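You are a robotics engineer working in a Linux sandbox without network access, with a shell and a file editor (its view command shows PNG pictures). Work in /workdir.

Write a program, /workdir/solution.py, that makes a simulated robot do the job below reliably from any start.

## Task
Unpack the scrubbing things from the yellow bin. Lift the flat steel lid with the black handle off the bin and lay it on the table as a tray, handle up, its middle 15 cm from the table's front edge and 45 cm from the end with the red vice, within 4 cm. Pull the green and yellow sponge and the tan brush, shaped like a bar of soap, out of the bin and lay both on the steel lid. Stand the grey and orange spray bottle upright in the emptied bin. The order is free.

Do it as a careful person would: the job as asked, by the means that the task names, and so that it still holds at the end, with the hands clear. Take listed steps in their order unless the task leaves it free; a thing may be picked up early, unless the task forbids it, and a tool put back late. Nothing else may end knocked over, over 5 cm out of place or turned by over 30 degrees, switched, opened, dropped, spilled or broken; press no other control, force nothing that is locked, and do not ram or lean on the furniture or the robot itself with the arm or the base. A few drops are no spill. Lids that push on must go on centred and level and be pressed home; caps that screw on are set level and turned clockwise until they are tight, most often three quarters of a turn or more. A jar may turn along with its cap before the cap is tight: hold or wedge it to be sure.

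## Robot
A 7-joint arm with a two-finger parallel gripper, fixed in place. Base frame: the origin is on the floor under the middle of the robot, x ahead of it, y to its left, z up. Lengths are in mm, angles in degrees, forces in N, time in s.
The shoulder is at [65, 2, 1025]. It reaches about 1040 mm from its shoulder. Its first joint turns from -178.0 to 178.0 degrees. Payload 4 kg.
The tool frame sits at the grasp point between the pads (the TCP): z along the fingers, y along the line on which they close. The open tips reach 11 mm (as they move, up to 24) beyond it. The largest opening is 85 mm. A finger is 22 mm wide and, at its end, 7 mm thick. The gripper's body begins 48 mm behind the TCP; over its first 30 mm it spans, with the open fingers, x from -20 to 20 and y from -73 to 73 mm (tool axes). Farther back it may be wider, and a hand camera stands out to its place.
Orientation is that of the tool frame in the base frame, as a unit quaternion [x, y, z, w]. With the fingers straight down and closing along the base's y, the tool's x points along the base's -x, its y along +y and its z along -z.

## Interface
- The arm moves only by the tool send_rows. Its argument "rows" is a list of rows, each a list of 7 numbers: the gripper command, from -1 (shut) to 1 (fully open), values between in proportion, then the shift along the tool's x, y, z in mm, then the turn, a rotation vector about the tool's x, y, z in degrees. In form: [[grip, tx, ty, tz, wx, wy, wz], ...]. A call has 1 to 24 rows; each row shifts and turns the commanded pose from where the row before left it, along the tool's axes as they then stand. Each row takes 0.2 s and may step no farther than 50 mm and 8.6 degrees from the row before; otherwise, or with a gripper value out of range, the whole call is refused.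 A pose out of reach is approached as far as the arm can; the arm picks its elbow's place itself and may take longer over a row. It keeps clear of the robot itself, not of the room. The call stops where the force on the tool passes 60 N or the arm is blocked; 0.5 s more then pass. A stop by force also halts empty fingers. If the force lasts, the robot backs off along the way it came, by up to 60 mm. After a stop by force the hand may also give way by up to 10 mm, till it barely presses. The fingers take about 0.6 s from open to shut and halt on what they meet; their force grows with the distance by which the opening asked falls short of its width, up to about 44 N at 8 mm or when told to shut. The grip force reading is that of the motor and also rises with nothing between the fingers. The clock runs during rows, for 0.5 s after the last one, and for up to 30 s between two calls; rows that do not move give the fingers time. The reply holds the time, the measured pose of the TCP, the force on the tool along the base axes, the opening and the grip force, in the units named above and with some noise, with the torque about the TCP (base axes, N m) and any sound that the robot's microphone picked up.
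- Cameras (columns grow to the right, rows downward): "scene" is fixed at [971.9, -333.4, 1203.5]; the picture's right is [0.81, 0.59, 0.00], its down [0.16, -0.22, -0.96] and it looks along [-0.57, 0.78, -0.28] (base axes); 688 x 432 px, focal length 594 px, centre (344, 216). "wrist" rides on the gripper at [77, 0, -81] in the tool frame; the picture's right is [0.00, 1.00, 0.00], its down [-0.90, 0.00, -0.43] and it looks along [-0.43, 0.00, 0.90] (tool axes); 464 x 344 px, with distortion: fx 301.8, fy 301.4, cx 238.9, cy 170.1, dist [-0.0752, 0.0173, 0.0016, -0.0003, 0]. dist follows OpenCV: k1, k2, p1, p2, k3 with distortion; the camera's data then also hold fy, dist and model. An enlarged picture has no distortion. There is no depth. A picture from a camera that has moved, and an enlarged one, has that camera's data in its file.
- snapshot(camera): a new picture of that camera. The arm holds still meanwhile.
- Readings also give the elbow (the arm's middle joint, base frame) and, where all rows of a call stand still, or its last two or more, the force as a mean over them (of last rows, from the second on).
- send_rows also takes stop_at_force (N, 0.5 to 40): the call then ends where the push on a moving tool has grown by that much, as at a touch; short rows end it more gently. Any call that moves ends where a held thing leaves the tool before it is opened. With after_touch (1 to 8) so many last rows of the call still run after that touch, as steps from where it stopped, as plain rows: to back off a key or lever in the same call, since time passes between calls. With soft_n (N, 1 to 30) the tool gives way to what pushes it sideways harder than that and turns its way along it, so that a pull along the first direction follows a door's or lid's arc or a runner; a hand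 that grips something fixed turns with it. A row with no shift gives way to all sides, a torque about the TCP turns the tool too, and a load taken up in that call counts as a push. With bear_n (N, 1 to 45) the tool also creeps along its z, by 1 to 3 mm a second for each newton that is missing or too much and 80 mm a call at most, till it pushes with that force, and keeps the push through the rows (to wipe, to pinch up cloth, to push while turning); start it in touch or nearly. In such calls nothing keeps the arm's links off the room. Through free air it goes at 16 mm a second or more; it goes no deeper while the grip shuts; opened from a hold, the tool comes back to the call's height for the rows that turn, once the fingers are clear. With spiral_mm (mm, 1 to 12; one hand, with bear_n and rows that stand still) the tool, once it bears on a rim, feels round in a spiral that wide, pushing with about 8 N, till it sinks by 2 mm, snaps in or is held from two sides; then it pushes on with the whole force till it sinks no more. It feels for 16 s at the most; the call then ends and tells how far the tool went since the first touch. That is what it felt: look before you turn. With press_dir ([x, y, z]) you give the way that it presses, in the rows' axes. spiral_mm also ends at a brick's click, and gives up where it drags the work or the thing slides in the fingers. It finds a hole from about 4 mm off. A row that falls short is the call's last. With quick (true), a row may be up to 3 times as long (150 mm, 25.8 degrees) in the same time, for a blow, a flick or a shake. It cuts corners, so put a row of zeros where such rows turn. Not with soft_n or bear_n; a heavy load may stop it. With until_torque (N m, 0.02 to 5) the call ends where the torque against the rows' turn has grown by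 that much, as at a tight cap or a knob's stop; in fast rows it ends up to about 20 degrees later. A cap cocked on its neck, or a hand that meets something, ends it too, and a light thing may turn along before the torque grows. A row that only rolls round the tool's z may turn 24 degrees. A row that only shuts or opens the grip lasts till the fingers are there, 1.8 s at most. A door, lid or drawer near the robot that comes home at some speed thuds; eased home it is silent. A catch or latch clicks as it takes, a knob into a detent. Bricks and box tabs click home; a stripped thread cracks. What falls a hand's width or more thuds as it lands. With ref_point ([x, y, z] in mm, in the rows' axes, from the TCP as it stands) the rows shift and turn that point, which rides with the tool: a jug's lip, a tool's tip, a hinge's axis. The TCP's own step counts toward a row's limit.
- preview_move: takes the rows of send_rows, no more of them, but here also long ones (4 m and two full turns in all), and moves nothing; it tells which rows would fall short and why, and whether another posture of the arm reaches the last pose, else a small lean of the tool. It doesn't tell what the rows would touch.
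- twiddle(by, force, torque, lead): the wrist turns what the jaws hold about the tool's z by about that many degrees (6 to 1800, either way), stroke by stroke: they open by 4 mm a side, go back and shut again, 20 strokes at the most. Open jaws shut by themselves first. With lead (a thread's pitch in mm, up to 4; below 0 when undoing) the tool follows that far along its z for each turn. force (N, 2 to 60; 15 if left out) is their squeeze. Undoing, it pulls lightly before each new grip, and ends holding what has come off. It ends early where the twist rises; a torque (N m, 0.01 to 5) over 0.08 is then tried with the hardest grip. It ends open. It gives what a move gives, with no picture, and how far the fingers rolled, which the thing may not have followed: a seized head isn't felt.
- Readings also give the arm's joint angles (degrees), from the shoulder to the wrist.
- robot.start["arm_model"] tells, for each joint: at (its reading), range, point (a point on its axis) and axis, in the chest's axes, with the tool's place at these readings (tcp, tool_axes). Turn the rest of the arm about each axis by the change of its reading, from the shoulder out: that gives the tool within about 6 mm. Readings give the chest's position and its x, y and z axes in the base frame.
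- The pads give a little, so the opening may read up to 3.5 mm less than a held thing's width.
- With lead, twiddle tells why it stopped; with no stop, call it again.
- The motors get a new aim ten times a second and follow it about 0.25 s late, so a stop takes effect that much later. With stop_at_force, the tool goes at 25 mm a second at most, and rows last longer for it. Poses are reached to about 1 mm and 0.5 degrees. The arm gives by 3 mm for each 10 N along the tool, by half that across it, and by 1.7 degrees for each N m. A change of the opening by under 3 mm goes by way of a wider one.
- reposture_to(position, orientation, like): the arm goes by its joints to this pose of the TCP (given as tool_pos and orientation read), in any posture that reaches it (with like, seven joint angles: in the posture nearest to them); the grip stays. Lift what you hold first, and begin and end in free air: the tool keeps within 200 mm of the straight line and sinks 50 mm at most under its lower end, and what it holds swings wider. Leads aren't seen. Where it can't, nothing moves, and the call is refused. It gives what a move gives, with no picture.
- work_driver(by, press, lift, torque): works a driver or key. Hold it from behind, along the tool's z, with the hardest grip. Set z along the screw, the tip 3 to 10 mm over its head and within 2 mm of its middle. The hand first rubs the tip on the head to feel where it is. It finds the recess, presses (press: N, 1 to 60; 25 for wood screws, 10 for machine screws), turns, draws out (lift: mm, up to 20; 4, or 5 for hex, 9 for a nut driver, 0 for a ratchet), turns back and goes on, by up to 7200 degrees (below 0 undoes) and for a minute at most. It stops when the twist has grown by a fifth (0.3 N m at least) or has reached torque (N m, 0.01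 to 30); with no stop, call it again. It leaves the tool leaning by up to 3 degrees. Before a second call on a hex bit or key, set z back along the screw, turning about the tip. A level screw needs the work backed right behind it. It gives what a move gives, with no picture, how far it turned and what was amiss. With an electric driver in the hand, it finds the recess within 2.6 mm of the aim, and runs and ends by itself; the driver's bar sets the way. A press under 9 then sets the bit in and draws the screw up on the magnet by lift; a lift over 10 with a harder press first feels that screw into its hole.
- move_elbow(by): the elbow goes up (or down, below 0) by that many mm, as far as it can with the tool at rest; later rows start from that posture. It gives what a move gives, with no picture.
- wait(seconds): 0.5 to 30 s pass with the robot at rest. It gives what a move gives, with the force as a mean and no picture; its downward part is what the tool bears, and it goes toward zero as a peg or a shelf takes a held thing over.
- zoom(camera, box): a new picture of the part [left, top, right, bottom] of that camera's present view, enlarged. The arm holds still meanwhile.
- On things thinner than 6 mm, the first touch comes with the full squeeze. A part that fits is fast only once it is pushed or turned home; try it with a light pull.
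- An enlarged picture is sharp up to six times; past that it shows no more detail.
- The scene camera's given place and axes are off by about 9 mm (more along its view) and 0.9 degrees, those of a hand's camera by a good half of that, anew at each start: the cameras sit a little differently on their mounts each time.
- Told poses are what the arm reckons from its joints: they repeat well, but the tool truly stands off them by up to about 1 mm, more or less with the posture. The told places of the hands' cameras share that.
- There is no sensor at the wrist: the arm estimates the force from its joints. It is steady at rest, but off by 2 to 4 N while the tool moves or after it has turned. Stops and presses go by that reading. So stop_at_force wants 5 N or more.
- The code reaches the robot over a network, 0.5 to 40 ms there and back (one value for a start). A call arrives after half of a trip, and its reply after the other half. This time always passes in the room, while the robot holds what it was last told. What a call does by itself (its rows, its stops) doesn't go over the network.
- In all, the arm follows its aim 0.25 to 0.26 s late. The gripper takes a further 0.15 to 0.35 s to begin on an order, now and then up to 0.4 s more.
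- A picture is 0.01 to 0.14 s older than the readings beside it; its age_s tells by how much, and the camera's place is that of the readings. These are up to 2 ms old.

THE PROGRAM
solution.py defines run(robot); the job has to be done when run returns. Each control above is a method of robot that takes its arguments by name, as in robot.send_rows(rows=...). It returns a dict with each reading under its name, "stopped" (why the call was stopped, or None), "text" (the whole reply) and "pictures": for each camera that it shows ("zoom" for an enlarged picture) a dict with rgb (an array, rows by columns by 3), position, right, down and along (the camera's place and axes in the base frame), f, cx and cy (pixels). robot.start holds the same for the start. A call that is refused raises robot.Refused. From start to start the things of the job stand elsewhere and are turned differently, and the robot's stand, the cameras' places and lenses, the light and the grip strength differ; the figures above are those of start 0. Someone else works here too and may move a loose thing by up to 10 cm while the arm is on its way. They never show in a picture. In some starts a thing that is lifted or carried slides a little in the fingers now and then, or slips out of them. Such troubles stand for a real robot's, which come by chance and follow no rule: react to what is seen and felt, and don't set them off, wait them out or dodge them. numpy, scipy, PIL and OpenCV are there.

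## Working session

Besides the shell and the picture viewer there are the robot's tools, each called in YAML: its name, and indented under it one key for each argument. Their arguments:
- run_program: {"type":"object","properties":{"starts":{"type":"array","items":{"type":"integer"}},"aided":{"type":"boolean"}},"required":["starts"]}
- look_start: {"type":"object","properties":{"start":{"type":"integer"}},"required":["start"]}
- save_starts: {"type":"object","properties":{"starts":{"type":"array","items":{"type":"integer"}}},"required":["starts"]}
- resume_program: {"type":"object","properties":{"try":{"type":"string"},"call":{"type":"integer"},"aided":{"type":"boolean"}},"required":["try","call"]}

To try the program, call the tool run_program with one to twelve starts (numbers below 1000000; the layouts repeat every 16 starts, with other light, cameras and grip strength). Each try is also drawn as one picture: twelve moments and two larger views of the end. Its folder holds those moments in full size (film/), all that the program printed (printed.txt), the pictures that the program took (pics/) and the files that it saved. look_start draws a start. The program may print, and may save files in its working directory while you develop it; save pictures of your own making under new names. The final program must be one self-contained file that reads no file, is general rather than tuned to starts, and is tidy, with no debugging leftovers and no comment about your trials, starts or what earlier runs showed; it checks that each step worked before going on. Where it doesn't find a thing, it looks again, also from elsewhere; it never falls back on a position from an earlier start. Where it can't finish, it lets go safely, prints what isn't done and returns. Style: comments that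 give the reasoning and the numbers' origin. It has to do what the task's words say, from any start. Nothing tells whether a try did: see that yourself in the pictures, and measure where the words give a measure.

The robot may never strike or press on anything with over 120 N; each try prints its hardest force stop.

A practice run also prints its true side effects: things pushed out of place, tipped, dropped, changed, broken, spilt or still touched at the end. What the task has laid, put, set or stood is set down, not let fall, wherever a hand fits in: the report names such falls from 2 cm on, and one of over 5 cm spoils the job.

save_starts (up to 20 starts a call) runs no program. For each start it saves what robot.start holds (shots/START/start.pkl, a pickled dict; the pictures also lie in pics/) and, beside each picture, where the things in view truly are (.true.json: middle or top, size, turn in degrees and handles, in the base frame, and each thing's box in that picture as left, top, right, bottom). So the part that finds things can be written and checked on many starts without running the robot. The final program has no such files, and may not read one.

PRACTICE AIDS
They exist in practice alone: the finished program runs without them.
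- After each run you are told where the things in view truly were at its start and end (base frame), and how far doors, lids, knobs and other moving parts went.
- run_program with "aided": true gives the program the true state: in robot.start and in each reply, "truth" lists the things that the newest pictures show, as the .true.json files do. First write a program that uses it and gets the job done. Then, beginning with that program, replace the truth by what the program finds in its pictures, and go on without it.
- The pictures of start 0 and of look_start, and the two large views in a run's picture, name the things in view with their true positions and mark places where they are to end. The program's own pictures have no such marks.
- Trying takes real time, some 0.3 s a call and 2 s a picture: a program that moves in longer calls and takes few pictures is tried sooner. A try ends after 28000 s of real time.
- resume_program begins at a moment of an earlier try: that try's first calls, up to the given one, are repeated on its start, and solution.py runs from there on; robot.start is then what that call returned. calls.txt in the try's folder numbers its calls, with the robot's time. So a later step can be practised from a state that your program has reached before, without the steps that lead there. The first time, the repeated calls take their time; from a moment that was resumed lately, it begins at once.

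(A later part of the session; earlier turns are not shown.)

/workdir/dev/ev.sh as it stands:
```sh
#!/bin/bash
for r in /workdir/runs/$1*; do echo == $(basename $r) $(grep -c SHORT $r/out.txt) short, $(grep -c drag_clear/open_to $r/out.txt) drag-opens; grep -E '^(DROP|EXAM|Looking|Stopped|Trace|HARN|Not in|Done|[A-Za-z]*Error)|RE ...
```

```bash
cd /workdir; sed -n 470,930p dev/main.py
```

```text
    """The best match near the place: (score, place)."""
    if name != 'lid':
        return (settle_freely if free else settle)(name, place, pictures)
    # A cable can look like the handle, but has no plate round it.
    if not free:
        return fit_plate(pictures, place, LEVEL)[:2]
    _, place = settle_freely(name, place, pictures)
    bar = on_thing(name, place, (0, 0, 26))  # the thin handle says little about the roll round it
    rolled = [anchored(name, (0, 0, 26), bar, place.yaw, place.pitch, place.roll + by) for by in range(-24, 25, 6)]
    return best_first(fit_plate(pictures, start, ASLANT)[:2] for start in rolled)[0]


def truly_aslant(name, free, flat):
    """Whether the free match is to be believed over the flat one.  It always fits a little better."""
    (free_score, aslant), (score, level) = free, flat
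    tilt = abs(wrap(np.subtract(aslant[3:], level[3:]))).max()
    higher = np.subtract(*(on_thing(name, place, THINGS[name].parts[0][1].mean(0))[2] for place in (aslant, level)))
    return score < THINGS[name].sure or free_score > score + 0.04 and (tilt > 10 or higher > 7)


def candidates(name, pictures, z, tips=((0, 0),)):
    """Rough matches of a thing that rests at height z, tipped by one of those (pitch, roll); the best first."""
    thing, starts, picks = THINGS[name], [], []
    for (colour, x, height), picture, tip in product(thing.marks, pictures, tips):
        level = on_thing(name, Place(np.zeros(2), z, 0, *tip), (x, 0, height))[2]
        for area, xy in picture.blobs(colour, level)[:12]:
            if area > 60:
                turned = [anchored(name, (x, 0, height), np.r_[xy, level], yaw, *tip)._replace(z=z)
                          for yaw in range(0, thing.period, 15)]
                scored = best_first((agreement(name, place, [picture], 12), place) for place in turned)
                starts += [(agreement(name, place, pictures, 12), place) for _, place in scored[:4]]
    for score, place in best_first(settle(name, place, pictures, (16, 8, 4))
                                   for _, place in best_first(starts)[:12 + len(tips)]):
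        if all(distance(place.xy, other.xy) > 10 or abs(wrap(np.subtract(place[2:], other[2:]))).max() > 15
               for _, other in picks):
            picks.append((score, place))
    return picks


def locate(name, pictures, z, believed=None):
    """The best match of a thing that stands at height z, or lies there as it is believed to: (score, place)."""
    picks = [place for _, place in candidates(name, pictures, z)[:4]]
    if name == 'bin' and picks:  # only the notch tells its front from its back
        picks.append(picks[0]._replace(yaw=picks[0].yaw + 180))
    if believed:
        picks.append(flattened(believed)._replace(z=z))
    return best_first([refine(name, place, pictures) for place in picks] + [(0, None)])[0]


def plate_rim(place, grown=0):
    """Points along the edge of the lid's plate, their outward normals, and the plate's own normal."""
    length, width, thickness = THINGS['lid'].size
    points, normals = [], []
    for side in (-1, 1):
        for x in np.arange(8 - length / 2, length / 2 - 7, 6):
            points.append((x, side * (width / 2 + grown), thickness))
            normals.append((0, side, 0))
        for y in np.arange(6 - width / 2, width / 2 - 5, 6):
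            points.append((side * (length / 2 + grown), y, thickness))
            normals.append((side, 0, 0))
    origin, axes = frame('lid', place)
    return origin + points @ axes.T, normals @ axes.T, axes[:, 2]


def rim_edges(picture, place, reach):
    """The sharpest change of tone within reach of each rim point: its pixel, which points have one, which show."""
    points, normals, up = plate_rim(place)
    lines = points[:, None] + np.arange(-reach - 1, reach + 1.1, 0.5)[:, None] * normals[:, None]
    tones = np.mean([picture.sample(picture.rgb, lines + k * np.cross(up, normals)[:, None]) for k in (-2, 0, 2)], 0)
    jumps = np.linalg.norm(tones[:, 4:] - tones[:, :-4], axis=2)
    sharpest = jumps.argmax(1)
    showing = picture.sample(picture.free, lines).min(1) > 0.99
    found = showing & (jumps.max(1) > 0.025) & (sharpest > 0) & (sharpest < jumps.shape[1] - 1)
    return picture.project(lines[np.arange(len(lines)), sharpest + 2])[found], found, showing


# How far each unknown of a plate fit may be off: x, y, z, yaw, pitch, roll, the widening of the plate by blur,
# and the shift and the turn of the camera's mount.  The mount is about 5 mm and half a degree off in all,
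# mostly along its view; till that is known, it makes the plate seem higher or lower.
LEVEL = (20, 20, 4, 10, 0, 0, 1)
ASLANT = (20, 20, 20, 10, 10, 10, 1)
CALIBRATING = (20, 20, 0, 10, 0, 0, 1, 3, 3, 4, 0.3, 0.3, 0.3)


def fit_plate(pictures, place, spread):
    """Fit the plate's outline to edges, as bare steel has no colour of its own.

    The camera's mount can be fitted too: its error moves with the hand and the lid does not, so
    views from several sides tell the two apart.
    Returns the share of the visible rim that has an edge within 1.5 mm, the place and the mount.
    """
    guess = np.r_[frame('lid', place)[0], place[2:], np.zeros(len(spread) - 6)]

    def unpack(offsets):
        x = guess + offsets * spread
        return anchored('lid', (0, 0, 0), x[:3], *x[3:6]), x[6], x[7:]

    def misses(offsets):
        lid, grown, mount = unpack(offsets)
        points, normals, up = plate_rim(lid, grown)
        out = []
        for picture, (pixels, found, _) in zip(pictures, edges):
            if len(mount):
                picture.remount(mount)
            if found.any():
                out += list(((picture.on_plane(pixels, points[0], up) - points[found]) * normals[found]).sum(1))
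        return np.array(out)

    fit = np.zeros(len(spread))
    for reach in (12, 6, 3):
        edges = [rim_edges(picture, unpack(fit)[0], reach) for picture in pictures]
        cap = reach / 4  # so that stray edges have little say
        fit = least_squares(lambda x: np.r_[cap * np.tanh(misses(x) / cap) / 1.3, x], fit).x
        close = (abs(misses(fit)) < 1.5).sum()
    lid, _, mount = unpack(fit)
    showing = sum(edge[2].sum() for edge in edges)
    return close / max(showing, 80), lid if tipped(lid) else lid._replace(z=place.z), mount


def table_edge(pictures, origin, normal, offsets, span):
    """The line across which the wood begins, going along the normal from the origin.

    Returns the length over which that is seen, and the offset.  Offsets are 3 mm apart, and span
    lists the places along the line, 20 mm apart.
    """
    grid = to_world(Place(origin, TABLE, normal), np.stack(np.broadcast_arrays(offsets[:, None], span, 0), -1))
    seen = sum(picture.sample(picture.free, grid) for picture in pictures)
    wood = sum(picture.sample(picture.free * picture.colour('wood'), grid) for picture in pictures)
    wood /= np.maximum(seen, 0.01)
    steps = np.zeros(len(offsets))
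    for k in range(1, 7):
        both = (seen[2 * k:] > 0.5) & (seen[:-2 * k] > 0.5)
        steps[k:-k] += (np.clip(2 * (wood[2 * k:] - wood[:-2 * k]), -1, 1) * both).sum(1) * 20 / 6
    return steps.max(), offsets[steps.argmax()]


def front_edge(pictures, origin, normals, offsets):
    """The best such line of several headings: the length seen, and a place on it that heads into the table."""
    span = np.arange(-1000, 1001, 20)
    length, offset, normal = max((*table_edge(pictures, origin, a, offsets, span), a) for a in normals)
    return length, Place(origin + offset * heading(normal), TABLE, normal)


# ---------------------------------------------------------------- moving

class Arm:
    """Straight moves of the tool, and what the arm can reach."""

    def __init__(self, robot):
        self.robot, self.state, self.grip = robot, robot.start, 1.0
        self.shoulder = np.array([60., 0., 1025.])

    @property
    def opening(self):
        return self.state['gripper_width']

    @property
    def pose(self):
        return pose_of(np.array(self.state['tool_pos']), Rotation.from_quat(self.state['orientation']).as_matrix())

    def azimuth(self, point):
        return bearing(point[:2] - self.shoulder[:2])

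    def reaches(self, pose):
        """The wrist's centre is 310 behind the TCP, and the links to it are 421 and 314 long.

        The limits keep the elbow bent, the wrist ahead of the robot's body, its bend under 112 and its
        roll off its stops.
        """
        fingers = tool_axes(pose)[:, 2]
        line = pose.p - 310 * fingers - self.shoulder
        span, azimuth = np.linalg.norm(line), self.azimuth(pose.p)
        ahead = line[:2] @ heading(azimuth) > 100 and (line[0] > -10 or abs(line[1]) > 350)
        if not (ahead and 300 < span < 718 and -130 < wrap(pose.yaw - azimuth) < 150):
            return False
        slope = np.arcsin(line[2] / span) - np.arccos((span ** 2 + 314 ** 2 - 421 ** 2) / (2 * span * 314))
        forearm = np.r_[heading(bearing(line)) * np.cos(slope), np.sin(slope)]
        return forearm @ fingers > np.cos(np.radians(112))

    def between(self, a, b, shares):
        """Poses on the line from a to b.  The hand turns the way that does not wind up the wrist."""
        at_a, at_b = self.azimuth(a.p), self.azimuth(b.p)
        turn = wrap(at_b - at_a) + wrap(b.yaw - at_b) - wrap(a.yaw - at_a)
        return [Pose(a.p + s * (b.p - a.p), a.yaw + s * turn, a.lean + s * (b.lean - a.lean),
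                     a.roll + s * (b.roll - a.roll)) for s in shares]

    def send(self, rows, **options):
        try:
            self.state = self.robot.send_rows(rows=np.array(rows, float).tolist(), **options)
        except self.robot.Refused as why:
            raise Setback(f'the move was refused ({why})') from why
        return self.state['stopped']

    def move(self, goal, speed=200, **options):
        """Go straight to the goal at that many mm/s.  Returns why it stopped short, or None."""
        last = self.pose
        turn = np.linalg.norm(np.subtract(self.between(last, goal, [1])[0][1:], last[1:]))
        # A row takes 0.2 s and may turn by 8.6 degrees.  Longer moves ease in and out.
        count = int(np.ceil(max(distance(goal.p, last.p) / (0.2 * speed), turn / min(8, speed / 22), 0.1)))
        steps = np.array([1.] * count if options or count < 2 else [0.3, 0.7] + [1.] * (count - 1) + [0.7, 0.3])
        rows = []
        for pose in self.between(last, goal, np.cumsum(steps) / steps.sum()):
            back = tool_axes(last).T
            rows.append([self.grip, *back @ (pose.p - last.p),
                         *Rotation.from_matrix(back @ tool_axes(pose)).as_rotvec(degrees=True)])
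            last = pose
        for first in range(0, len(rows), 24):
            stopped = self.send(rows[first:first + 24], **options)
            if stopped:
                return stopped
        return None

    def is_at(self, goal, within=6):
        turn = Rotation.from_matrix(tool_axes(self.pose).T @ tool_axes(goal)).magnitude()
        return distance(goal.p, self.pose.p) < within and np.degrees(turn) < within / 2

    def go(self, goal, speed=200):
        """A move on which nothing should be met or lost.  Returns whether the hand got there.

        An elbow that has drifted sideways runs the wrist into its stops, so it is raised for a second try.
        """
        for again in (False, True):
            if again:
                self.state = self.robot.move_elbow(by=400)
            stopped = self.move(goal, speed)
            if stopped:
                raise Setback(stopped)
            if self.is_at(goal):
                return True
        return False

    def swing_home(self, z):
        """Go by the joints to a pose at height z with the elbow on top.  The hand may sink by 50 mm on the way."""
        azimuth = float(np.clip(self.azimuth(self.pose.p), -60, 60))
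        home = Pose(np.r_[self.shoulder[:2] + 520 * heading(azimuth), z], azimuth, 18)
        with suppress(self.robot.Refused):  # nothing has moved then
            self.state = self.robot.reposture_to(position=home.p.tolist(), like=[azimuth, 15, 0, 80, 0, 70, 0],
                                                 orientation=Rotation.from_matrix(tool_axes(home)).as_quat().tolist())

    def feel(self, goal, force):
        """Creep to the goal.  Returns how far short of it the hand was held up.

        The force reading wanders by up to 4 N, so a touch counts only if a second try gets no farther.
        """
        short = np.inf
        while self.move(goal, 22, stop_at_force=force):
            short, before = distance(goal.p, self.pose.p), short
            if short > before - 3:
                break
        return distance(goal.p, self.pose.p)

    def open_to(self, opening):
        """The fingers start up to 0.75 s late, so wait till they have come to rest."""
        self.grip = np.clip(opening / 42.5 - 1, -1, 1)
        for _ in range(4):
            before = self.opening
            self.send([[self.grip, 0, 0, 0, 0, 0, 0]] * 3)
            if abs(self.opening - opening) < 1.5 or abs(self.opening - before) < 0.5:
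                break


# ---------------------------------------------------------------- the job

class Job:
    def __init__(self, robot):
        self.robot, self.arm = robot, Arm(robot)
        self.cast, self.mount = np.ones(3), np.zeros(6)
        self.at = {}          # where each thing was last seen or left
        self.fixtures = []    # further obstacles
        self.goal = None      # the lid's place on the table
        self.load = np.zeros((0, 3))  # points of the held thing, in tool axes
        self.failed = []      # poses that the hand did not get to
        self.fallen = set()   # things that left the fingers and have not been set down since
        self.bottle_seen = False
        self.grip = None      # how the thing in hand is held
        self.tries = Counter()
        self.undone = list(ORDER)

    # ---- getting about

    def obstacles(self, *but):
        return self.fixtures + [block for name, place in self.at.items() if name not in but
                                for block in columns(name, place)]

    def hazards(self):
        """The odds and ends on the table are under 70 mm high; the bottle may be anywhere till it is seen."""
        return self.obstacles() + [Block(np.zeros(2), 0, 4e3, 4e3, TABLE + (70 if self.bottle_seen else 230))]

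    def lifted(self, pose, z):
        """The pose brought up to height z, and drawn in toward the shoulder till it is in reach."""
        inward = -np.r_[heading(self.arm.azimuth(pose.p)), 0]
        high = raised(pose, max(0, z - pose.p[2]))
        poses = (high._replace(p=high.p + k * inward) for k in range(0, 300, 10))
        return next((q for q in poses if self.arm.reaches(q)), pose)

    def travel(self, goal, speed=200):
        """Go by the lowest route that keeps 30 mm from everything, or no less than its ends do.

        Returns whether the hand got there.
        """
        arm, start = self.arm, self.arm.pose
        skin, blocks = np.vstack([hand_points(arm.opening), self.load]), self.hazards()
        needed = np.minimum(30, np.minimum(*(clearances(on_tool(end, skin), blocks) for end in (start, goal))) - 2)
        # A load also rises late or sinks early where it can, as it is safest low down.
        level_parts = [(0, 1)] + [(0, 0.5), (0, 0.7), (0.3, 1), (0.5, 1)] * bool(len(self.load))
        routes = [[start, goal]] + [[start, *(self.lifted(q, z) for q in arm.between(start, goal, shares)), goal]
                                    for z in max(start.p[2], goal.p[2]) + np.arange(0, 300, 30) for shares in level_parts]

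        def cost(route):
            legs = list(zip(route, route[1:]))
            way = [q for a, b in legs for q in arm.between(a, b, np.linspace(0, 1, 20))]
            shortfall = (needed - clearances(np.array([on_tool(q, skin) for q in way]), blocks)).max()
            unreached = sum(not arm.reaches(q) for q in way) / 10
            return max(0, shortfall) + unreached + sum(distance(a.p, b.p) * (a.p[2] + b.p[2] - 2 * TABLE) for a, b in legs) / 1e5

        return all(arm.is_at(pose, 3) or arm.go(pose, speed) for pose in min(routes, key=cost)[1:])

    def unwind(self):
        """Left to itself, the elbow can drift till the arm is in its own way.  Reset it, well above the bottle."""
        self.travel(self.lifted(self.arm.pose, TABLE + 380))
        if self.arm.pose.p[2] > TABLE + 340:
            self.arm.swing_home(TABLE + 380)

    def get_to(self, pose):
        """Travel with the hand empty, if need be from a fresh posture."""
        if self.travel(pose):
            return True
        self.unwind()
        return self.travel(pose)

    def viewpoint(self, target, away, slant=0, turn=0):
        """A pose from which the camera sees the target from about that far, slanting off the vertical.

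        The camera sits at (77, 0, -81).  The middle of its view above the fingers is 18 degrees off their line.
        """
        azimuth, skin, blocks = self.arm.azimuth(target), hand_points(85), self.hazards()
        sight = np.r_[-heading(18)[1], 0, heading(18)[0]]

        def cost(steeper, inward, aside, farther):
            return abs(steeper) + inward / 8 + abs(aside) / 2.5 + farther / 4

        options = product(range(-slant // 2, 49 - slant, 4), (0, 30, 60, 90), range(-100, 101, 20), (0, 60, 120))
        for steeper, inward, aside, farther in sorted(options, key=lambda option: cost(*option)):
            pose = Pose(np.zeros(3), azimuth + turn + aside, 18 + slant + steeper)
            camera = on_tool(pose, (away + farther) * sight + (77, 0, -81))
            pose = pose._replace(p=target - camera - np.r_[inward * heading(azimuth), 0])
            if self.arm.reaches(pose) and clearances(on_tool(pose, skin), blocks).min() > 25:
                return pose
        return None

    # ---- looking

    def picture(self):
        picture = Picture(self.robot.snapshot(camera='wrist')['pictures']['wrist'], self.cast, self.mount)
        for solid in finger_solids(self.arm.opening) + [self.load] * bool(len(self.load)):
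            picture.hide(on_tool(self.arm.pose, solid))
        return picture

    def look(self, xy, z, *views):
        """Pictures of a point, one for each (distance, slant, turn) that is in reach."""
        pictures = []
        for view in views:
            pose = self.viewpoint(np.r_[xy, z], *view)
            if pose:
                self.get_to(pose)
                if self.arm.grip < 1:
                    self.arm.open_to(85)
                pictures.append(self.picture())
        return pictures

    def sweep(self, azimuths):
        """Overviews from 600 mm above the table, each some 70 degrees wide.  The arm cannot fold back past 90."""
        pictures = []
        for azimuth in np.unique(np.clip(azimuths, -88, 88)):
            self.get_to(Pose(np.r_[self.arm.shoulder[:2] + 380 * heading(azimuth), TABLE + 490], azimuth, 48))
            pictures.append(self.picture())
        return pictures

    def host(self, name, place=None):
        """The bin or the lid, if the thing, where it is believed to be or at that place, is in or on it."""
        point = np.r_[(place or self.at[name]).xy, 0]
        return next((other for other in ('bin', 'lid') if name not in ('bin', 'lid') and other in self.at
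                     and inset(point, other, self.at[other]) > 0), None)

    def levels(self, name):
        """The heights at which to look for the thing's foot.  Table, lid and bin floor are within 4 mm."""
        return {'bin': [TABLE], 'lid': [TABLE + RIM, TABLE]}.get(name, [TABLE + 2])

    def grounded(self, name, place):
        """The place with the thing lying flat on what is under it."""
        on_rim = name == 'lid' and place.z > TABLE + RIM / 2
        return flattened(place)._replace(z=TABLE + {'bin': FLOOR, 'lid': 3, None: RIM * on_rim}[self.host(name, place)])

    def hide_walls(self, name, place, pictures):
        if name not in ('bin', 'lid'):
            for picture in pictures:
                picture.hide_walls(self.at['bin'], np.r_[place.xy, place.z])

    def spot(self, name, pictures):
        """Take the thing's place from the pictures, if they show it lying flat."""
        score, place = best_first(locate(name, pictures, z, self.at.get(name)) for z in self.levels(name))[0]
        if score < THINGS[name].sure:
            return False
        if name == 'bottle' and truly_aslant(name, refine(name, place, pictures, free=True), (score, place)):
            return False
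        self.at[name] = self.grounded(name, place)
        return True

    def close_look(self, name, place):
        if name == 'bottle':  # from above, its head hides the rest
            pictures = self.look(place.xy, TABLE + 170, (330, 35, 35), (330, 35, -35))
        else:  # from straight above, the bin's low front looks much like its back
            pictures = self.look(place.xy, TABLE + 70, *[(420, 32)] * (name == 'bin'), (400,))
        self.hide_walls(name, place, pictures)
        return pictures

    def examine(self, name, rough):
        """Take the thing's place, however it lies, from three close views, if they show it."""
        slant = 34 if name in ('bottle', 'bin') else 20  # the steeper views see more of the bin's floor
        z = (rough.z + 2 * bounds(name, rough).top) / 3
        pictures = self.look(rough.xy, z, (360, slant, 55), (360, slant, -55), (360,))
        self.hide_walls(name, rough, pictures)
        pictures = [picture for picture in pictures if picture.share_in_view(name, rough) > 0.3]
        if len(pictures) < 2:
            return False
        starts = [rough] + [place for z in self.levels(name) for _, place in candidates(name, pictures, z, TIPS[name])[:4]]
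        free = best_first(refine(name, start, pictures, name != 'bin') for start in starts)[0]
        flat = best_first(refine(name, self.grounded(name, start), pictures) for start in starts + [free[1]])[0]
        if max(free[0], flat[0]) < THINGS[name].sure:
            return False
        self.at[name] = free[1] if truly_aslant(name, free, flat) else self.grounded(name, flat[1])
        return True

    def search(self, name):
        """Look round where the thing was, at the bin and the lid, then over the whole table.  Examine what may be it."""
        def views():
            for point in [self.at[other].xy for other in (name, 'bin', 'lid') if other in self.at]:
                for view in ((480, 0, 0), (450, 25, 50), (450, 25, -50)):
                    yield self.look(point, TABLE + 70, view)
            for azimuth in self.arm.azimuth(self.at[name].xy) + np.array([0, -30, -60, 30, 60]):
                yield self.sweep([azimuth])

        examined = []
        for pictures in views():
            hints = best_first(hint for z in self.levels(name) for hint in candidates(name, pictures, z, TIPS[name]))
            for score, rough in hints[:4]:
                if score > 0.6 * THINGS[name].sure and all(distance(rough.xy, xy) > 40 for xy in examined):
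                    examined.append(rough.xy)
                    if self.examine(name, rough):
                        return
        self.tries[name] += 3  # such a search is worth one repeat only
        raise Setback(f'the {name} is not to be seen')

    def find(self, name):
        """Look at the thing from close by, and search for it if it has fallen or gone."""
        in_bin = self.host(name) == 'bin'
        if in_bin or name in self.fallen:
            self.find('bin')
        aim = self.at[name in SCRUBBERS and self.host(name) or name]
        for _ in range(0 if name in self.fallen else 2):
            pictures = self.close_look(name, aim)
```

```bash
cd /workdir; sed -n 930,1400p dev/main.py
```

```text
            pictures = self.close_look(name, aim)
            if not self.spot(name, pictures):
                break
            if distance(aim.xy, self.at[name].xy) < 100:  # else it was seen too far aside
                for other in set(SCRUBBERS) - self.fallen - {name}:
                    if in_bin and name in SCRUBBERS and other in self.at and self.host(other) == 'bin':
                        self.spot(other, pictures)
                return
            aim = self.at[name]
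        self.search(name)

    def still_there(self, name):
        """From the hand's present place, check that the thing has not been moved."""
        picture, believed = self.picture(), self.at[name]
        self.hide_walls(name, believed, [picture])
        if picture.share_in_view(name, believed) < 0.25:  # too little shows to tell; the guarded move and the grip will
            return
        score, place = settle(name, believed, [picture], (4, 2, 1))
        x, y, _ = abs(to_local(believed, np.r_[place.xy, 0]))
        if score < 0.15 or x > 14 or y > 7 or abs(place.yaw - believed.yaw) > 9:
            raise Setback(f'the {name} is no longer where it was seen')

    # ---- the survey

    def survey(self):
        """Find the bin with its lid, the table's edges and the bottle, and tune the wrist camera."""
        scene = self.robot.start['pictures']['scene']
        hints = [xy for area, xy in Picture(scene, tint(scene['rgb'])).blobs('yellow', TABLE + 55) if area > 4000]
        self.travel(self.lifted(self.arm.pose, TABLE + 420))
        self.arm.open_to(85)
        overviews = self.sweep(self.arm.azimuth(hints[0] if hints else self.arm.pose.p) + np.arange(-66, 67, 33))
        self.cast = tint(np.array([picture.raw for picture in overviews]))
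        for picture in overviews:
            picture.balance(self.cast)
            hints += [xy for area, xy in picture.blobs('yellow', TABLE + 55) if area > 1500]
        middles = [picture.on_plane(picture.lens[:2, 2], TABLE * UP)[0, :2] for picture in overviews]
        views = overviews + self.find_lid(hints[:6] + middles)
        # Left and right of the bin, as the robot sees it, there is mostly bare wood.
        beside = np.array([[(x, side * y, 0) for x in range(-50, 150, 8)] for side in (-1, 1) for y in range(170, 450, 8)])
        beside = to_world(self.at['bin']._replace(yaw=self.arm.azimuth(self.at['bin'].xy)), beside)
        self.cast = tint(np.array([picture.sample(cv2.blur(picture.raw, (5, 5)), beside) for picture in views]))
        for picture in views:
            picture.balance(self.cast)
            picture.remount(self.mount)
        self.measure_table(views)
        _, bottle = best_first(locate('bottle', [picture], TABLE) for picture in overviews)[0]
        self.at['bottle'] = bottle or self.at['bin']._replace(xy=middles[0])
        self.find('bottle')
        self.bottle_seen = True

    def find_lid(self, hints):
        """Find the lid on the bin, and calibrate the wrist camera on it.  Returns the pictures used for that."""
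        for xy in hints:
            if self.spot('lid', self.look(xy, TABLE + RIM, (450,))):
                lid = self.at['lid']
                # Opposite turns give the sideways error, two distances part shift from tilt, a slant gives depth.
                views = self.look(lid.xy, lid.z, (340, 0, 100), (280,), (380, 28), (340, 0, -100))
                support, place, mount = fit_plate(views, lid, CALIBRATING)
                if support > THINGS['lid'].sure:
                    self.mount, self.at['lid'] = mount, place
                    self.at['bin'] = place._replace(z=TABLE)
                    return views
        raise Setback('the lid is not to be seen')

    def measure_table(self, pictures):
        """Find the front edge, the vice and the end beside it, and from them the lid's goal."""
        middle = self.at['bin'].xy
        azimuth = self.arm.azimuth(middle)
        for again in range(3):
            # The front edge runs between the robot and the bin.
            length, front = front_edge(pictures, middle, azimuth + np.arange(-75, 76, 2), np.arange(-450., -40, 3))
            reds = [blob for picture in pictures for blob in picture.blobs('red', TABLE + 55) if blob[0] > 4000]
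            if length > 300 and reds:
                vice = best_first(reds)[0][1]
                self.fixtures = [Block(vice, front.yaw, 300, 240, TABLE + 150)]
                along = to_local(front, np.r_[vice, 0])[1]
                side = np.sign(along)
                for back, view in ((FROM_END - 50, (450,)), (0, (620 - 60 * again, 28))):
                    pictures += self.look(to_world(front, (200, along - side * back, 0))[:2], TABLE, view)
                # From before the table its front face shows too, and makes the edge seem 15 mm nearer.
                above = [picture for picture in pictures if to_local(front, picture.p)[0] > 20]
                length, front = front_edge(above or pictures, front.xy, front.yaw + np.arange(-3, 3.1, 0.25),
                                           np.arange(-45., 55, 3))
                # The end is square to the front edge, and within 250 mm of the vice.
                depth, offset = table_edge(pictures, to_world(front, (300, along, 0))[:2], front.yaw - 90 * side,
                                           np.arange(-250., 250, 3), np.arange(-280, 281, 20))
                if length > 200 and depth > 120:
                    goal = to_world(front, (FROM_FRONT, along - side * (offset + FROM_END), 0))[:2]
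                    self.goal = Place(goal, TABLE, front.yaw + 90)
                    return
            pictures += self.sweep(azimuth + np.array([-85, -45, 45, 85]) + 12 * again)
        raise Setback('the edges of the table are not to be seen')

    # ---- planning

    def roomiest(self, options, opening, blocks, rise):
        """Of (cost, pose, ...) options, those in reach, as (cost, clearance, pose, ...) with the best first.

        Coming within 8 mm of a block adds to the cost, and so does being like a pose that has failed.
        """
        skin, top, out = hand_points(opening), max(block.top for block in blocks) + 10, []
        for cost, pose, *rest in options:
            if self.arm.reaches(pose) and self.arm.reaches(raised(pose, rise)):
                points = on_tool(pose, skin)
                near = [block for block in blocks if distance(block.xy, pose.p[:2]) < 200 + block.length]
                room = clearances(points[points[:, 2] < max(top, points[:, 2].min() + 1)], near)
                cost += sum(30 for failed in self.failed if distance(failed.p, pose.p) < 12
                            and abs(wrap(np.subtract(failed[1:], pose[1:]))).max() < 8)
                out.append((cost + (np.maximum(0, 8 - room) ** 2).sum() / 3, room.min(), pose, *rest))
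        return sorted(out, key=lambda option: option[0])

    def on_table(self, xy):
        """Whether a small thing with its middle there keeps 60 mm from the front edge."""
        return to_local(self.goal, np.r_[xy, 0])[1] < FROM_FRONT - 60

    def rise(self, name, place):
        """How far above its grasp the hand comes and goes: the thing's foot then clears what is round it."""
        if place.z < TABLE + RIM - 20 and inset(np.r_[place.xy, 0], 'bin', self.at['bin']) > -30:
            return RIM + (45 if name == 'bottle' else 30)
        return 60 if name == 'bottle' or place.z > TABLE + 50 else 100

    def scrubber_grasps(self, name, place):
        """Ways to take the brush or the sponge across its width.

        The hand is 136 mm wide and the bin 142, so the hand may lean, roll, twist, and grip off the middle
        or less deep.  The few ways that fit are found by sampling, then sampling again round the best.
        """
        size, (origin, axes) = bounds(name, flattened(place)), frame(name, place)
        foot = origin + axes[:, 2] * THINGS[name].size[2] / 2 - UP * (size.top - place.z) / 2
        slack = self.grip.open - bounds(name, place).width - 9  # 4.5 mm a side is kept for errors
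        blocks, rise = self.obstacles(name), self.rise(name, place)
        # flip, lean, roll, twist, shift along and across, height of the tips over the thing's foot
        low, high = np.array([-1, -25, -14, -25, -25, -5, 5]), np.array([1, 25, 14, 25, 25, 5, 15])

        def options(samples):
            for sample in np.clip(samples, low, high):
                flip, lean, roll, twist, x, y, gap = sample
                cos, sin = heading(twist)
                if size.width * (1 / cos - 1) + 22 * abs(sin) + 2 * abs(y) < slack:
                    point = foot + x * axes[:, 0] + np.r_[y * heading(place.yaw + 90), gap]
                    pose = tips_at(point, size.width, place.yaw + twist + 180 * (flip > 0), lean, roll)
                    higher_tip = gap + size.width * abs(heading(roll)[1])
                    yield 1.5 * higher_tip + abs(lean) / 4 + abs(twist) / 3 + x * x / 30 + abs(y), pose, sample

        random = np.random.default_rng(0)
        ranked = self.roomiest(options(random.uniform(low, high, (4000, 7))), self.grip.open, blocks, rise)
        for spread in (0.12, 0.06, 0.03):
            best = np.reshape([option[-1] for option in ranked[:12]] * 40, (-1, 7))
            near = best + spread * (high - low) * random.normal(size=best.shape)
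            ranked = sorted(ranked + self.roomiest(options(near), self.grip.open, blocks, rise), key=lambda o: o[0])
        return [option[:3] for option in ranked]

    def grasps(self, name, place):
        """The ways to take the thing, as (cost, clearance, pose) with the best first."""
        if name in SCRUBBERS:
            return self.scrubber_grasps(name, place)
        upright, blocks = place._replace(pitch=0, roll=0), self.obstacles(name)
        if name == 'lid':  # the pads' middle on the handle's bar, the tips 4 mm off the plate
            holds = [(0, Pose(to_world(upright, (0, 0, 31)), place.yaw + flip, lean))
                     for flip, lean in product((0, 180), range(-20, 21, 5))]
        else:  # the head's flat sides over the neck, clear of the trigger, the tips just above the collar
            holds = [(abs(twist), Pose(to_world(upright, (0, 0, 209)), place.yaw + flip + twist, lean))
                     for flip, lean, twist in product((0, 180), range(-45, 46, 5), range(-30, 31, 10))]
        if name == 'bottle' and tipped(place):  # or the neck under the trigger's tip, from the side or half from behind
            neck = to_world(upright, (0, 0, 145))
            for side, turn, lean, way in product((-1, 1), range(30, 101, 10), range(55, 91, 5), (-1, 1)):
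                hold = Pose(neck, place.yaw + side * turn + 180 * (way < 0), way * lean)
                holds.append((lean / 3 - 15 + abs(turn - 80) / 5, backed(hold, 7)))
            blocks.append(Block(place.xy, 0, 900, 900, TABLE - 3))
        poses = [(cost, moved(name, hold, upright, place)) for cost, hold in holds]
        options = [(cost + abs(pose.lean) / 5 + abs(pose.roll) / 3, pose) for cost, pose in poses if abs(pose.roll) < 75]
        return self.roomiest(options, self.grip.open, blocks, self.rise(name, place))

    def berths(self, name, place):
        """The places where the thing may end, as (cost, place)."""
        if name == 'lid':  # lengthwise along the edge if it fits; up to 20 mm of the 40 allowed may go to clear the bin
            return [(abs(x) / 2 + 10 * (turn % 180 > 0), Place(to_world(self.goal, (x, 0, 0))[:2], TABLE, self.goal.yaw + turn))
                    for turn, x in product(range(0, 360, 90), range(-20, 21, 5))]
        if name == 'bottle':
            box = self.at['bin']
            return [(abs(wrap(box.yaw + turn - place.yaw)) / 40 + 3 * (turn % 90 > 0), Place(box.xy, TABLE + FLOOR, box.yaw + turn))
                    for turn in range(0, 360, 30)]
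        lid, out = self.at['lid'], []
        pitch = place.pitch - np.clip(place.pitch, -40, 40)  # as much as the wrist can take out
        for turn, x, y in product(range(0, 360, 90), range(-90, 91, 15), (-52, -40, -25, 0, 25, 40, 52)):
            berth = Place(to_world(lid, (x, y, 0))[:2], lid.z + 3, lid.yaw + turn, pitch, place.roll)
            margin = inset(footprint(name, berth), 'lid', lid)
            # The brush goes beside the handle, which leaves both ends for the sponge; both keep off the table's edge.
            if margin > 5:
                out.append((max(0, 14 - margin) ** 2 / 4 + abs(wrap(berth.yaw - place.yaw)) / 90 + abs(x) / 5 * (name == 'brush')
                            + to_local(self.goal, np.r_[berth.xy, 0])[1] / 25, berth))
        return out

    def set_downs(self, name, place, grasp):
        """The poses from which a thing, taken at that place with that grasp, can be let go where it belongs."""
        place, options = as_held(name, place, grasp), []
        for cost, berth in self.berths(name, place):
            blocks = [block for block in self.obstacles(name) if block.top > berth.z + 1]
            room = clearances(footprint(name, berth), blocks).min()
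            if room > 4:
                options.append((cost + max(0, 18 - room) ** 2 / 4, moved(name, grasp, place, berth)._replace(roll=0), berth))
        if not options:
            return []
        blocks = [block for block in self.obstacles(name) if block.top > TABLE + FLOOR + 1]
        ranked = self.roomiest(options, self.grip.open, blocks, self.rise(name, options[0][2]))
        return [(pose, berth) for _, room, pose, berth in ranked if room > 1]

    def way_up(self, place):
        """Poses that raise the fallen bottle about its foot, which may slide and turn to suit the arm, and its end place."""
        foot, axes = frame('bottle', place)
        in_bin = inset(foot, 'bin', self.at['bin']) > 0
        # The foot rolls over its edge, 26 mm from its middle.
        middle = self.at['bin'].xy if in_bin else foot[:2] - 26 * axes[:2, 2]
        shifts = [np.zeros(2)] + [by * heading(a) for by in (40, 80, 120) for a in range(0, 360, 45) if not in_bin]
        skin, blocks = hand_points(self.grip.open), [block for block in self.obstacles('bottle') if block.top > TABLE + 5]
        ends = [(np.linalg.norm(shift) / 5 + abs(turn) / 10, Place(middle + shift, TABLE, place.yaw + turn))
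                for shift, turn in product(shifts, range(-150, 151, 30))]
        ends = [(cost, end) for cost, end in ends
                if clearances(footprint('bottle', end), blocks).min() > 8 and self.on_table(end.xy)]
        grasps = [(cost, grasp) for cost, room, grasp in self.grasps('bottle', place) if room > 1][:20]
        for (_, grasp), (_, end) in sorted(product(grasps, ends), key=lambda pair: pair[0][0] + pair[1][0]):
            way = [grasp]
            for share in np.linspace(0.1, 1, 7):
                stage = anchored('bottle', (0, 0, 0), foot + share * (np.r_[end.xy, 0] - foot),
                                 *(place[2:] + share * np.subtract(end[2:], place[2:])))
                way.append(moved('bottle', grasp, place, stage._replace(z=place.z + 3)))
            if all(map(self.arm.reaches, way + [backed(way[-1], 70)])):
                if min(clearances(on_tool(pose, skin), blocks).min() for pose in way[2:]) > 6:
                    return way, end
        raise Setback('there is no way to stand the bottle up')

    # ---- handling

    def approach(self, above, pose):
        if not self.get_to(above):
            self.failed.append(pose)
            raise Setback('the arm does not reach there')

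    def drag_clear(self, name):
        """Slide the brush or the sponge, with the shut fingertips on its back, to where the hand fits round it."""
        arm, place, blocks = self.arm, self.at[name], self.obstacles(name)
        if self.host(name) == 'bin':  # onto its middle line; the other scrubber may be nudged by 8 mm
            spots = [to_world(self.at['bin'], (x, 0, 0))[:2] for x in range(-60, 61, 15)]
            # The bin's floor is 8 mm smaller all round than its rim.
            spots = [xy for xy in spots if inset(footprint(name, place._replace(xy=xy)), 'bin', self.at['bin']) > 10]
            others, least = self.obstacles(name, 'bin', 'lid'), -8
        else:
            spots = [place.xy + length * heading(turn) for turn, length in product(range(0, 360, 45), (25, 55))]
            others, least = [block for block in blocks if block.top > place.z + 4], 0
        ends = []
        for xy in spots:
            way = [footprint(name, place._replace(xy=place.xy + share * (xy - place.xy))) for share in (0.6, 1)]
            if distance(xy, place.xy) > 5 and clearances(np.array(way), others).min() > least and self.on_table(xy):
                ends += [(cost + 50 * (room < 2) + distance(xy, place.xy) / 5, xy)
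                         for cost, room, _ in self.grasps(name, place._replace(xy=xy))[:1]]
        if not ends:
            raise Setback(f'there is no room to slide the {name}')
        shift = np.r_[min(ends, key=lambda end: end[0])[1] - place.xy, 0]
        top = np.r_[place.xy, bounds(name, place).top]
        options = [((abs(lean) + abs(roll)) / 5, tips_at(top, 0, self.at['bin'].yaw + turn, lean, roll))
                   for turn, lean, roll in product(range(0, 360, 90), (-10, 0, 10), range(-20, 21, 5))]
        # A block moved back by the shift stands to the start of the stroke as the block does to its end.
        ranked = self.roomiest(options, 0, blocks + [b._replace(xy=b.xy - shift[:2]) for b in blocks], 150)
        if not ranked or ranked[0][1] < 0:
            raise Setback(f'the hand cannot get at the {name}')
        touch = ranked[0][2]
        self.approach(raised(touch, 130), touch)
        arm.open_to(0)
        if arm.feel(raised(touch, 10), 8) > 4:
            self.failed.append(touch)
            raise Setback(f'the hand met something above the {name}')
        # 5 mm into the sponge is about 3 N, too little to take the bin along; the hard brush stops the hand.
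        depth = 1 if arm.move(raised(touch, -5), 15, stop_at_force=5) else 0
        touch = touch._replace(p=np.r_[touch.p[:2], arm.pose.p[2] - depth])
        arm.go(touch, 15)
        arm.go(touch._replace(p=touch.p + shift), 25)
        self.at[name] = place._replace(xy=place.xy + shift[:2])

    def holds(self):
        return self.grip.least < self.arm.opening < self.grip.most and self.arm.state['finger_force'] > 1.5

    def take(self, name, grasp):
        """Come down round the thing, looking twice on the way, and grip it."""
        arm, place = self.arm, self.at[name]
        # At 38 mm from the grasp the tips are just short of the thing.  A tilted handle or neck is met head-on.
        near = backed(grasp, 38) if tipped(place) and name not in SCRUBBERS else raised(grasp, 38)
        self.approach(raised(near, self.rise(name, place) - 38), grasp)
        arm.open_to(self.grip.open)
        for pose in (near, grasp):
            self.still_there(name)
            # Among the odds and ends where it may have fallen, a shallower grip has to do.
            if arm.feel(pose, 8) > (11 if name in self.fallen and name in SCRUBBERS else 5):
                self.failed.append(grasp)
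                raise Setback(f'the hand met something above the {name}')
        arm.open_to(self.grip.shut)
        if not self.holds():
            raise Setback(f'the fingers did not close on the {name}')

    def set_down(self, name, pose, berth):
        """Lower the thing till it bears, which is early if it has slid in the fingers.  Returns whether it is down."""
        short = self.arm.feel(raised(pose, -12), 6) - 12
        if not self.holds():
            raise Setback(f'the {name} left the fingers')
        if short > (45 if name == 'bottle' else 25):
            self.failed.append(pose)
            return False
        self.at[name] = berth
        self.fallen.discard(name)
        return True

    def target_moved(self, name):
        """Look past the held thing at the bin or the lid.  Half hidden, the bin may seem 25 mm off."""
        believed = self.at[name]
        if self.spot(name, [self.picture()]) and distance(self.at[name].xy, believed.xy) > (30 if name == 'bin' else 12):
            return True
        self.at[name] = believed
        return False

    def deliver(self, name, place, grasp):
        """Try up to three berths.  Returns whether the thing is down on one."""
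        for _ in range(3):
            for pose, berth in self.set_downs(name, place, grasp)[:1]:
                above = raised(pose, self.rise(name, berth))
                if not self.travel(above, 130):
                    self.failed.append(pose)
                elif name == 'lid' or not self.target_moved('bin' if name == 'bottle' else 'lid'):
                    if self.set_down(name, pose, berth):
                        return True
                    self.arm.go(above, 70)
        return False

    def carry(self, name, place, grasp):
        """Lift the held thing and set it down where it belongs, or else back where it was."""
        arm, rise = self.arm, self.rise(name, place)
        # Under the bin's ledge, draw the thing 8 mm clear of it on the way up.
        ledge = to_local(self.at['bin'], footprint(name, place))[:, 0].min() + 93
        shift = max(0, -ledge) if self.host(name, place) == 'bin' else 0
        out = grasp._replace(p=grasp.p + np.r_[shift * heading(self.at['bin'].yaw), 0])
        why = f'there was no room to set the {name} down'
        try:
            for height in (40, rise):
                arm.go(raised(out, height), 70)
            if self.holds() and self.deliver(name, place, grasp):
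                return
        except Setback as setback:
            why = str(setback)
        if not self.holds():
            self.fallen.add(name)
            self.bottle_seen &= name != 'bottle'
            raise Setback(f'the {name} left the fingers')
        try:
            self.travel(raised(out, rise), 130)
        finally:
            self.set_down(name, arm.pose._replace(p=np.r_[arm.pose.p[:2], grasp.p[2]]), place)
        raise Setback(why)

    def stand_up(self):
        """Stand the fallen bottle up where it lies; if the arm gives out, lay it down again."""
        arm, place = self.arm, self.at['bottle']
        way, end = self.way_up(place)
        try:
            self.take('bottle', way[0])
            self.fallen.add('bottle')
            gone = list(takewhile(lambda pose: arm.go(pose, 70), way))
            if len(gone) < len(way):
                self.failed.append(way[0])
                for pose in reversed(gone):
                    arm.go(pose, 70)
                raise Setback('the arm does not reach to stand the bottle up')
            arm.feel(raised(way[-1], TABLE - place.z - 12), 6)
            self.at['bottle'] = end
        finally:
            arm.open_to(self.grip.open)
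            arm.move(backed(arm.pose, 70), 70)  # out from under the head

    def transfer(self, name):
        """Take a thing to where it belongs.  Whatever happens, the hand ends empty and clear."""
        arm, place = self.arm, self.at[name]
        riders = {other: self.at[other] for other in SCRUBBERS
                  if name == 'lid' and other in self.at and self.host(other) == 'lid'}
        grasps = self.grasps(name, place)
        for other in riders:
            del self.at[other]
        grasp = next((pose for _, room, pose in grasps[:150] if room > 1 and self.set_downs(name, place, pose)), None)
        try:
            if grasp:
                self.take(name, grasp)
                solid = np.vstack([footprint(name, Place(np.zeros(2), 0, 0)), HULLS[name]])
                self.load = (on_thing(name, as_held(name, place, grasp), solid) - grasp.p) @ tool_axes(grasp)
                del self.at[name]
                self.carry(name, place, grasp)
            elif name in SCRUBBERS:
                self.drag_clear(name)
            else:
                raise Setback(f'there is no way to take the {name} to its place')
        finally:
            self.load = np.zeros((0, 3))
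            self.at.setdefault(name, place._replace(xy=arm.pose.p[:2]))
            for other, rider in riders.items():
                self.at[other] = rider._replace(xy=self.at['lid'].xy)
            if grasp:
                arm.open_to(self.grip.open)
            # Straight up, till the tips are 30 mm above the bottle, or above the bin's rim.
            top = TABLE + (230 if name == 'bottle' else RIM + 30 * (name == 'lid')) + 50
            arm.move(self.lifted(arm.pose, top), 100)

    # ---- the rounds

    def in_place(self, name):
        """Look whether the thing is where the task wants it."""
        if name == 'bottle' and self.host(name) != 'bin':
            self.find('bin')
        self.find(name)
        place = self.at[name]
        if name == 'lid':
            return not tipped(place) and place.z == TABLE and distance(place.xy, self.goal.xy) < 28
        if name == 'bottle':
            self.bottle_seen = True
            return not tipped(place) and self.host(name) == 'bin'
        return (not place.pitch and self.host(name) == 'lid'
                and inset(footprint(name, place), 'lid', self.at['lid']) > -3)

    def one_round(self):
        """Check the things in their order and move the first that needs it.  Returns whether there was one.

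        Each gets eight tries.  Without the lid in place the rest cannot be done.
        """
        self.undone = list(ORDER)
        # If one scrubber is hard to get, taking out the other makes room.
        for name in ('lid', *sorted(SCRUBBERS, key=lambda name: self.tries[name] // 3), 'bottle'):
            if self.tries[name] > 8 or name != 'lid' and 'lid' in self.undone:
                continue
            self.tries[name] += 1
            # What has fallen into its place is set down properly all the same, if that can be done.
            if self.in_place(name) and (name not in self.fallen or self.tries[name] > 6):
                self.tries[name] -= 1
                self.undone.remove(name)
            elif self.tries[name] <= 8:
                self.grip = grip_for(name, self.at[name])
                if name == 'bottle' and tipped(self.at[name]):
                    self.stand_up()
                else:
                    self.transfer(name)
                return True
        return False

    def work(self):
        self.survey()
        for name in SCRUBBERS:
            self.at[name] = self.at['bin']._replace(z=TABLE + FLOOR)
        while True:
            try:
                if not self.one_round():
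                    return
            except Setback as why:
                print(f'Looking again: {why}.')
                with suppress(Setback):
                    self.unwind()


def run(robot):
    job = Job(robot)
    try:
        job.work()
    except (Setback, robot.Refused) as why:
        print(f'Stopped: {why}.')
    if job.undone:
        print(f'Not in place, or not seen to be: {", ".join(job.undone)}.')
    else:
        print('Done: the lid is on the table with the brush and the sponge on it, and the bottle stands in the bin.')
```

```bash
cd /workdir; cat tmp/t5.py tmp/ex.py tmp/t6.py tmp/ed.py; cat dev/drop.py; dev/ev.sh 016
```

```text
import pickle,sys,numpy as np,cv2,time
sys.path.insert(0,'/workdir/dev')
from mont import *
import main as M
np.set_printoptions(precision=1,suppress=True,linewidth=200)
def pic(D,i):
    e=D['log'][i]; P=M.Picture(e['pic'],D['cast'],D['mount'])
    from scipy.spatial.transform import Rotation
    L=e['last']; pose=M.pose_of(np.array(L['tool_pos'],float),Rotation.from_quat(L['orientation']).as_matrix())
    for s in M.finger_solids(L['gripper_width']): P.hide(M.on_tool(pose,s))
    return P
def load(r): return pickle.load(open('/workdir/runs/'+r+'/log.pkl','rb'))
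def f(p): return p and '(%.0f %.0f z%.0f y%.0f p%.0f r%.0f)'%(*p.xy,*p[1:])
def crop(P,c,img,R=60,S=225,draw=None):
    uv=P.project(np.array(c,float)); d=(c-P.p)@P.axes[:,2]; r=R*300/d
    A=np.array([[S/2/r,0,S/2-uv[0]*S/2/r],[0,S/2/r,S/2-uv[1]*S/2/r]])
    im=cv2.warpAffine(img,A,(S,S),flags=cv2.INTER_CUBIC)
    if draw:
        for col,pts in M.THINGS[draw[0]].parts+[(0,M.THINGS[draw[0]].body)]*(draw[0] in('lid','bottle')):
            q=P.project(M.on_thing(*draw,pts))@A[:,:2].T+A[:,2]
            cv2.polylines(im,[cv2.convexHull((q*16).astype('i4'))],True,(0,255,255),1,cv2.LINE_AA,4)
    return im
def grey(m): return cv2.cvtColor(((m+1)*127).astype('u1'),cv2.COLOR_GRAY2RGB)
if __name__=='__main__':
    o=[];o2=[]
    for r,idx in (('014_start2',[25,28,30,26]),('014_start11',[24,26,27,28])):
        D=load(r); Ps=[pic(D,i) for i in idx]; t=D['log'][idx[0]]['truth']['parts brush']; c=np.array(t['centre'])
        t0=time.time(); C=M.candidates('brush',Ps[:3],762,[(0,r) for r in (0,90,180,-90)]); print(t,time.time()-t0)
        for s,p in C[:6]:
            s1,p1=M.settle('brush',p,Ps[:3]); t0=time.time(); s2,p2=M.settle_freely('brush',p,Ps[:3]); print('%.2f'%s,f(p),'%.2f'%s1,f(p1),'%.2f'%s2,f(p2),round(time.time()-t0,1))
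        for P in Ps:
            o.append(crop(P,c,P.raw,draw=('brush',C[0][1]))); o2.append(crop(P,c,grey(P.colour('bristly'))))
    mont(o+o2,8,scale=1)
import sys
sys.path.insert(0,'/workdir/tmp')
from t5 import *
o=[]
for a in sys.argv[1:]:
    r,ks=a.split(':'); D=load(r)
    for k in map(int,ks.split(',')):
        name,rough,i0,i1,at=D['exams'][k]; p=M.Place(*at[name])
        c=np.r_[p.xy,(p.z+M.bounds(name,p).top)/2]
        for i in range(i0,i1):
            P=pic(D,i); o.append(lab(crop(P,c,P.raw,R=170 if name in('bottle','lid') else 130,S=300,draw=(name,p)),'%s e%d p%d'%(r[4:],k,i)))
mont(o,6,scale=1)
# regression of the ordinary looks on logged pictures
import sys,glob,collections
sys.path.insert(0,'/workdir/tmp')
from t5 import *
TN = {'lid': 'bath lid', 'brush': 'parts brush', 'bottle': 'degreaser spray', 'bin': 'parts bin', 'sponge': 'sponge'}
for r in sys.argv[1:]:
    D=load(r); lines=open('/workdir/runs/'+r+'/out.txt').read().split('\n'); last=[]; out=collections.defaultdict(list); used=False
    for l in lines:
        w=l.split()
        if len(w)>2 and w[1]=='pic':
            if used: last=[]; used=False
            last.append(int(w[2]))
        elif w and w[0]=='locate':
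            used=True; name=w[1]; z=float(w[2]); old=float(w[3]); i=last[-1]
            if 'find' not in D['log'][i]['who'] or 'find_lid' in D['log'][i]['who'] or name=='bin' or old<0.2: continue
            idx=last[-2:] if name=='bottle' else last[-1:]
            Ps=[pic(D,k) for k in idx]; T=D['log'][i]['truth']; t=T.get(TN[name]); b=T['parts bin']
            if name=='lid' and abs(t['centre'][2]-16-z)>10: continue
            if name!='lid':
                for P in Ps: P.hide_walls(M.Place(np.array(b['centre'][:2]),760,b['yaw']-90),np.array(t['centre']))
            s,p=M.locate(name,Ps,z)
            c=np.array(t['centre'][:2])-(7*M.heading(t['yaw']+180) if name=='bottle' else 0)
            txt='%.2f>%.2f/%.0f'%(old,s,M.distance(c,p.xy))
            if name=='bottle':
                s2,p2=M.refine(name,p,Ps,True); txt+='+%.2f(%.0f,%.0f)'%(s2-s,p2.pitch,p2.roll)
            if txt not in out[name]: out[name].append(txt.replace('0.','.'))
    print(r[4:],' | '.join(k[:3]+' '+' '.join(v[:1]+v[-2:]) for k,v in out.items()),flush=True)
s=open('/workdir/dev/main.py').read()
def rep(a,b,n=1):
    global s
    assert s.count(a)==n,(a,s.count(a)); s=s.replace(a,b)
def cut(a,b,new):
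    global s
    i=s.index(a); j=s.index(b,i); s=s[:i]+new+s[j:]
def save(): open('/workdir/dev/main.py','w').write(s)

# ======================= development only: let things go on purpose, to practise picking them up
_deliver = Job.deliver
def deliver(self, name, place, grasp):
    arm = self.arm
    if not hasattr(self, 'rng'):
        self.rng = np.random.default_rng(SEED + int(self.robot.start['pictures']['scene']['rgb'].sum())); self.home = {}
    rng = self.rng; self.home.setdefault(name, place.xy)
    if DROPS.get(name, 0) <= 0: return _deliver(self, name, place, grasp)
    DROPS[name] -= 1
    a, b = self.home[name], self.at['bin'].xy if name == 'bottle' else self.goal.xy
    share = rng.uniform(*{'bottle': (0.35, 0.95), 'lid': (0.05, 0.7)}.get(name, (-0.1, 1)))
    z = TABLE + {'lid': 215, 'bottle': 209 + 165}.get(name, 190)
    t = {'lid': 8, 'bottle': 25}.get(name, 55)
    xy = a + share * (b - a) + rng.normal(0, 12, 2)
    for _ in range(100):
        pose = Pose(np.r_[xy, z], arm.pose.yaw + rng.uniform(-40, 40), rng.uniform(-t, t) * 0.6, rng.uniform(-t, t))
        if arm.reaches(pose) and clearances(on_tool(pose, hand_points(85)), self.obstacles()).min() > 10: break
    else: pose = Pose(np.r_[xy, z], arm.azimuth(xy), 0)
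    self.travel(pose, 130)
    print('DROP', name, round(share, 2), pose)
    arm.open_to(85); arm.send([[1, 0, 0, 0, 0, 0, 0]] * 5)
    raise Setback('let go on purpose')
Job.deliver = deliver
_round = Job.one_round
def one_round(self):
    for name in ORDER:
        if DROPS.get(name, 0) != self.__dict__.setdefault('left', dict(DROPS)).get(name, 0):
            self.left[name] = DROPS[name]; self.tries[name] = 0; self.failed = []
    if max(self.tries.values(), default=0) > 4: print('HARNESS gives up', self.tries); return False
    return _round(self)
Job.one_round = one_round
== 016_start0 24 short, 0 drag-opens
DROP brush 0.31
  E brush (336 669 z763 y110 p0 r0) true (336, 672, 783, 109.0, 180)
DROP brush 0.5
  E brush (365 589 z760 y157 p0 r0) true (365, 591, 780, 157.0, 176)
DROP brush 0.09
  E brush False true (477, 412, 782, 27.0, 90)
  > the brush is not to be seen.
  E brush (474 416 z760 y28 p0 r0) true (474, 416, 781, 28.0, 180)
DROP brush 0.33
  E brush (293 508 z760 y25 p0 r-90) true (293, 510, 778, 25.0, 90)
DROP bottle 0.75
  E bottle (484 408 z764 y353 p0 r0) true (492, 407, 876, 175.0, 0)
DROP bottle 0.61
  E bottle False true (903, 378, 786, 76.0, 90)
  E bottle (905 387 z760 y255 p0 r-90) true (903, 378, 786, 76.0, 90)
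  > there is no way to stand the bottle up.
  E bottle (905 387 z760 y-105 p0 r-90) true (903, 378, 786, 76.0, 90)
  > there is no way to stand the bottle up.
  E bottle (905 387 z760 y255 p0 r-90) true (903, 378, 786, 76.0, 90)
  > there is no way to stand the bottle up.
  E bottle (905 387 z760 y254 p0 r-90) true (903, 378, 786, 76.0, 90)
  > there is no way to stand the bottle up.
  E bottle (905 387 z760 y255 p0 r-90) true (903, 378, 786, 76.0, 90)
  > there is no way to stand the bottle up.
HARNESS gives up Counter({'bottle': 5, 'lid': 1, 'brush': 1, 'sponge': 1})
Not in place, or not seen to be: bottle.
== 016_start4 14 short, 1 drag-opens
DROP brush 0.22
  E brush False true (300, 554, 783, -105.0, 77)
  E brush (301 555 z760 y75 p-0 r-81) true (300, 554, 783, -105.0, 77)
DROP brush 0.2
  E brush False true (541, 431, 781, -1.0, 180)
  > the brush is not to be seen.
  E brush (541 434 z760 y-2 p0 r-0) true (541, 433, 781, -2.0, 180)
DROP brush -0.05
  E brush (442 382 z764 y84 p0 r90) true (443, 381, 782, -96.0, 90)
  E brush (478 381 z764 y85 p0 r90) true (479, 378, 782, -96.0, 90)
DROP brush 0.43
  E brush (347 572 z760 y45 p0 r0) true (350, 568, 781, -135.0, 54)
  E lid (233 684 z760 y137 p0 r0) true (233, 684, 776, -43.0, 0)
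  > there is no way to take the lid to its place.
HARNESS gives up Counter({'lid': 5, 'brush': 1, 'sponge': 1})
Not in place, or not seen to be: lid, brush, sponge, bottle.
```

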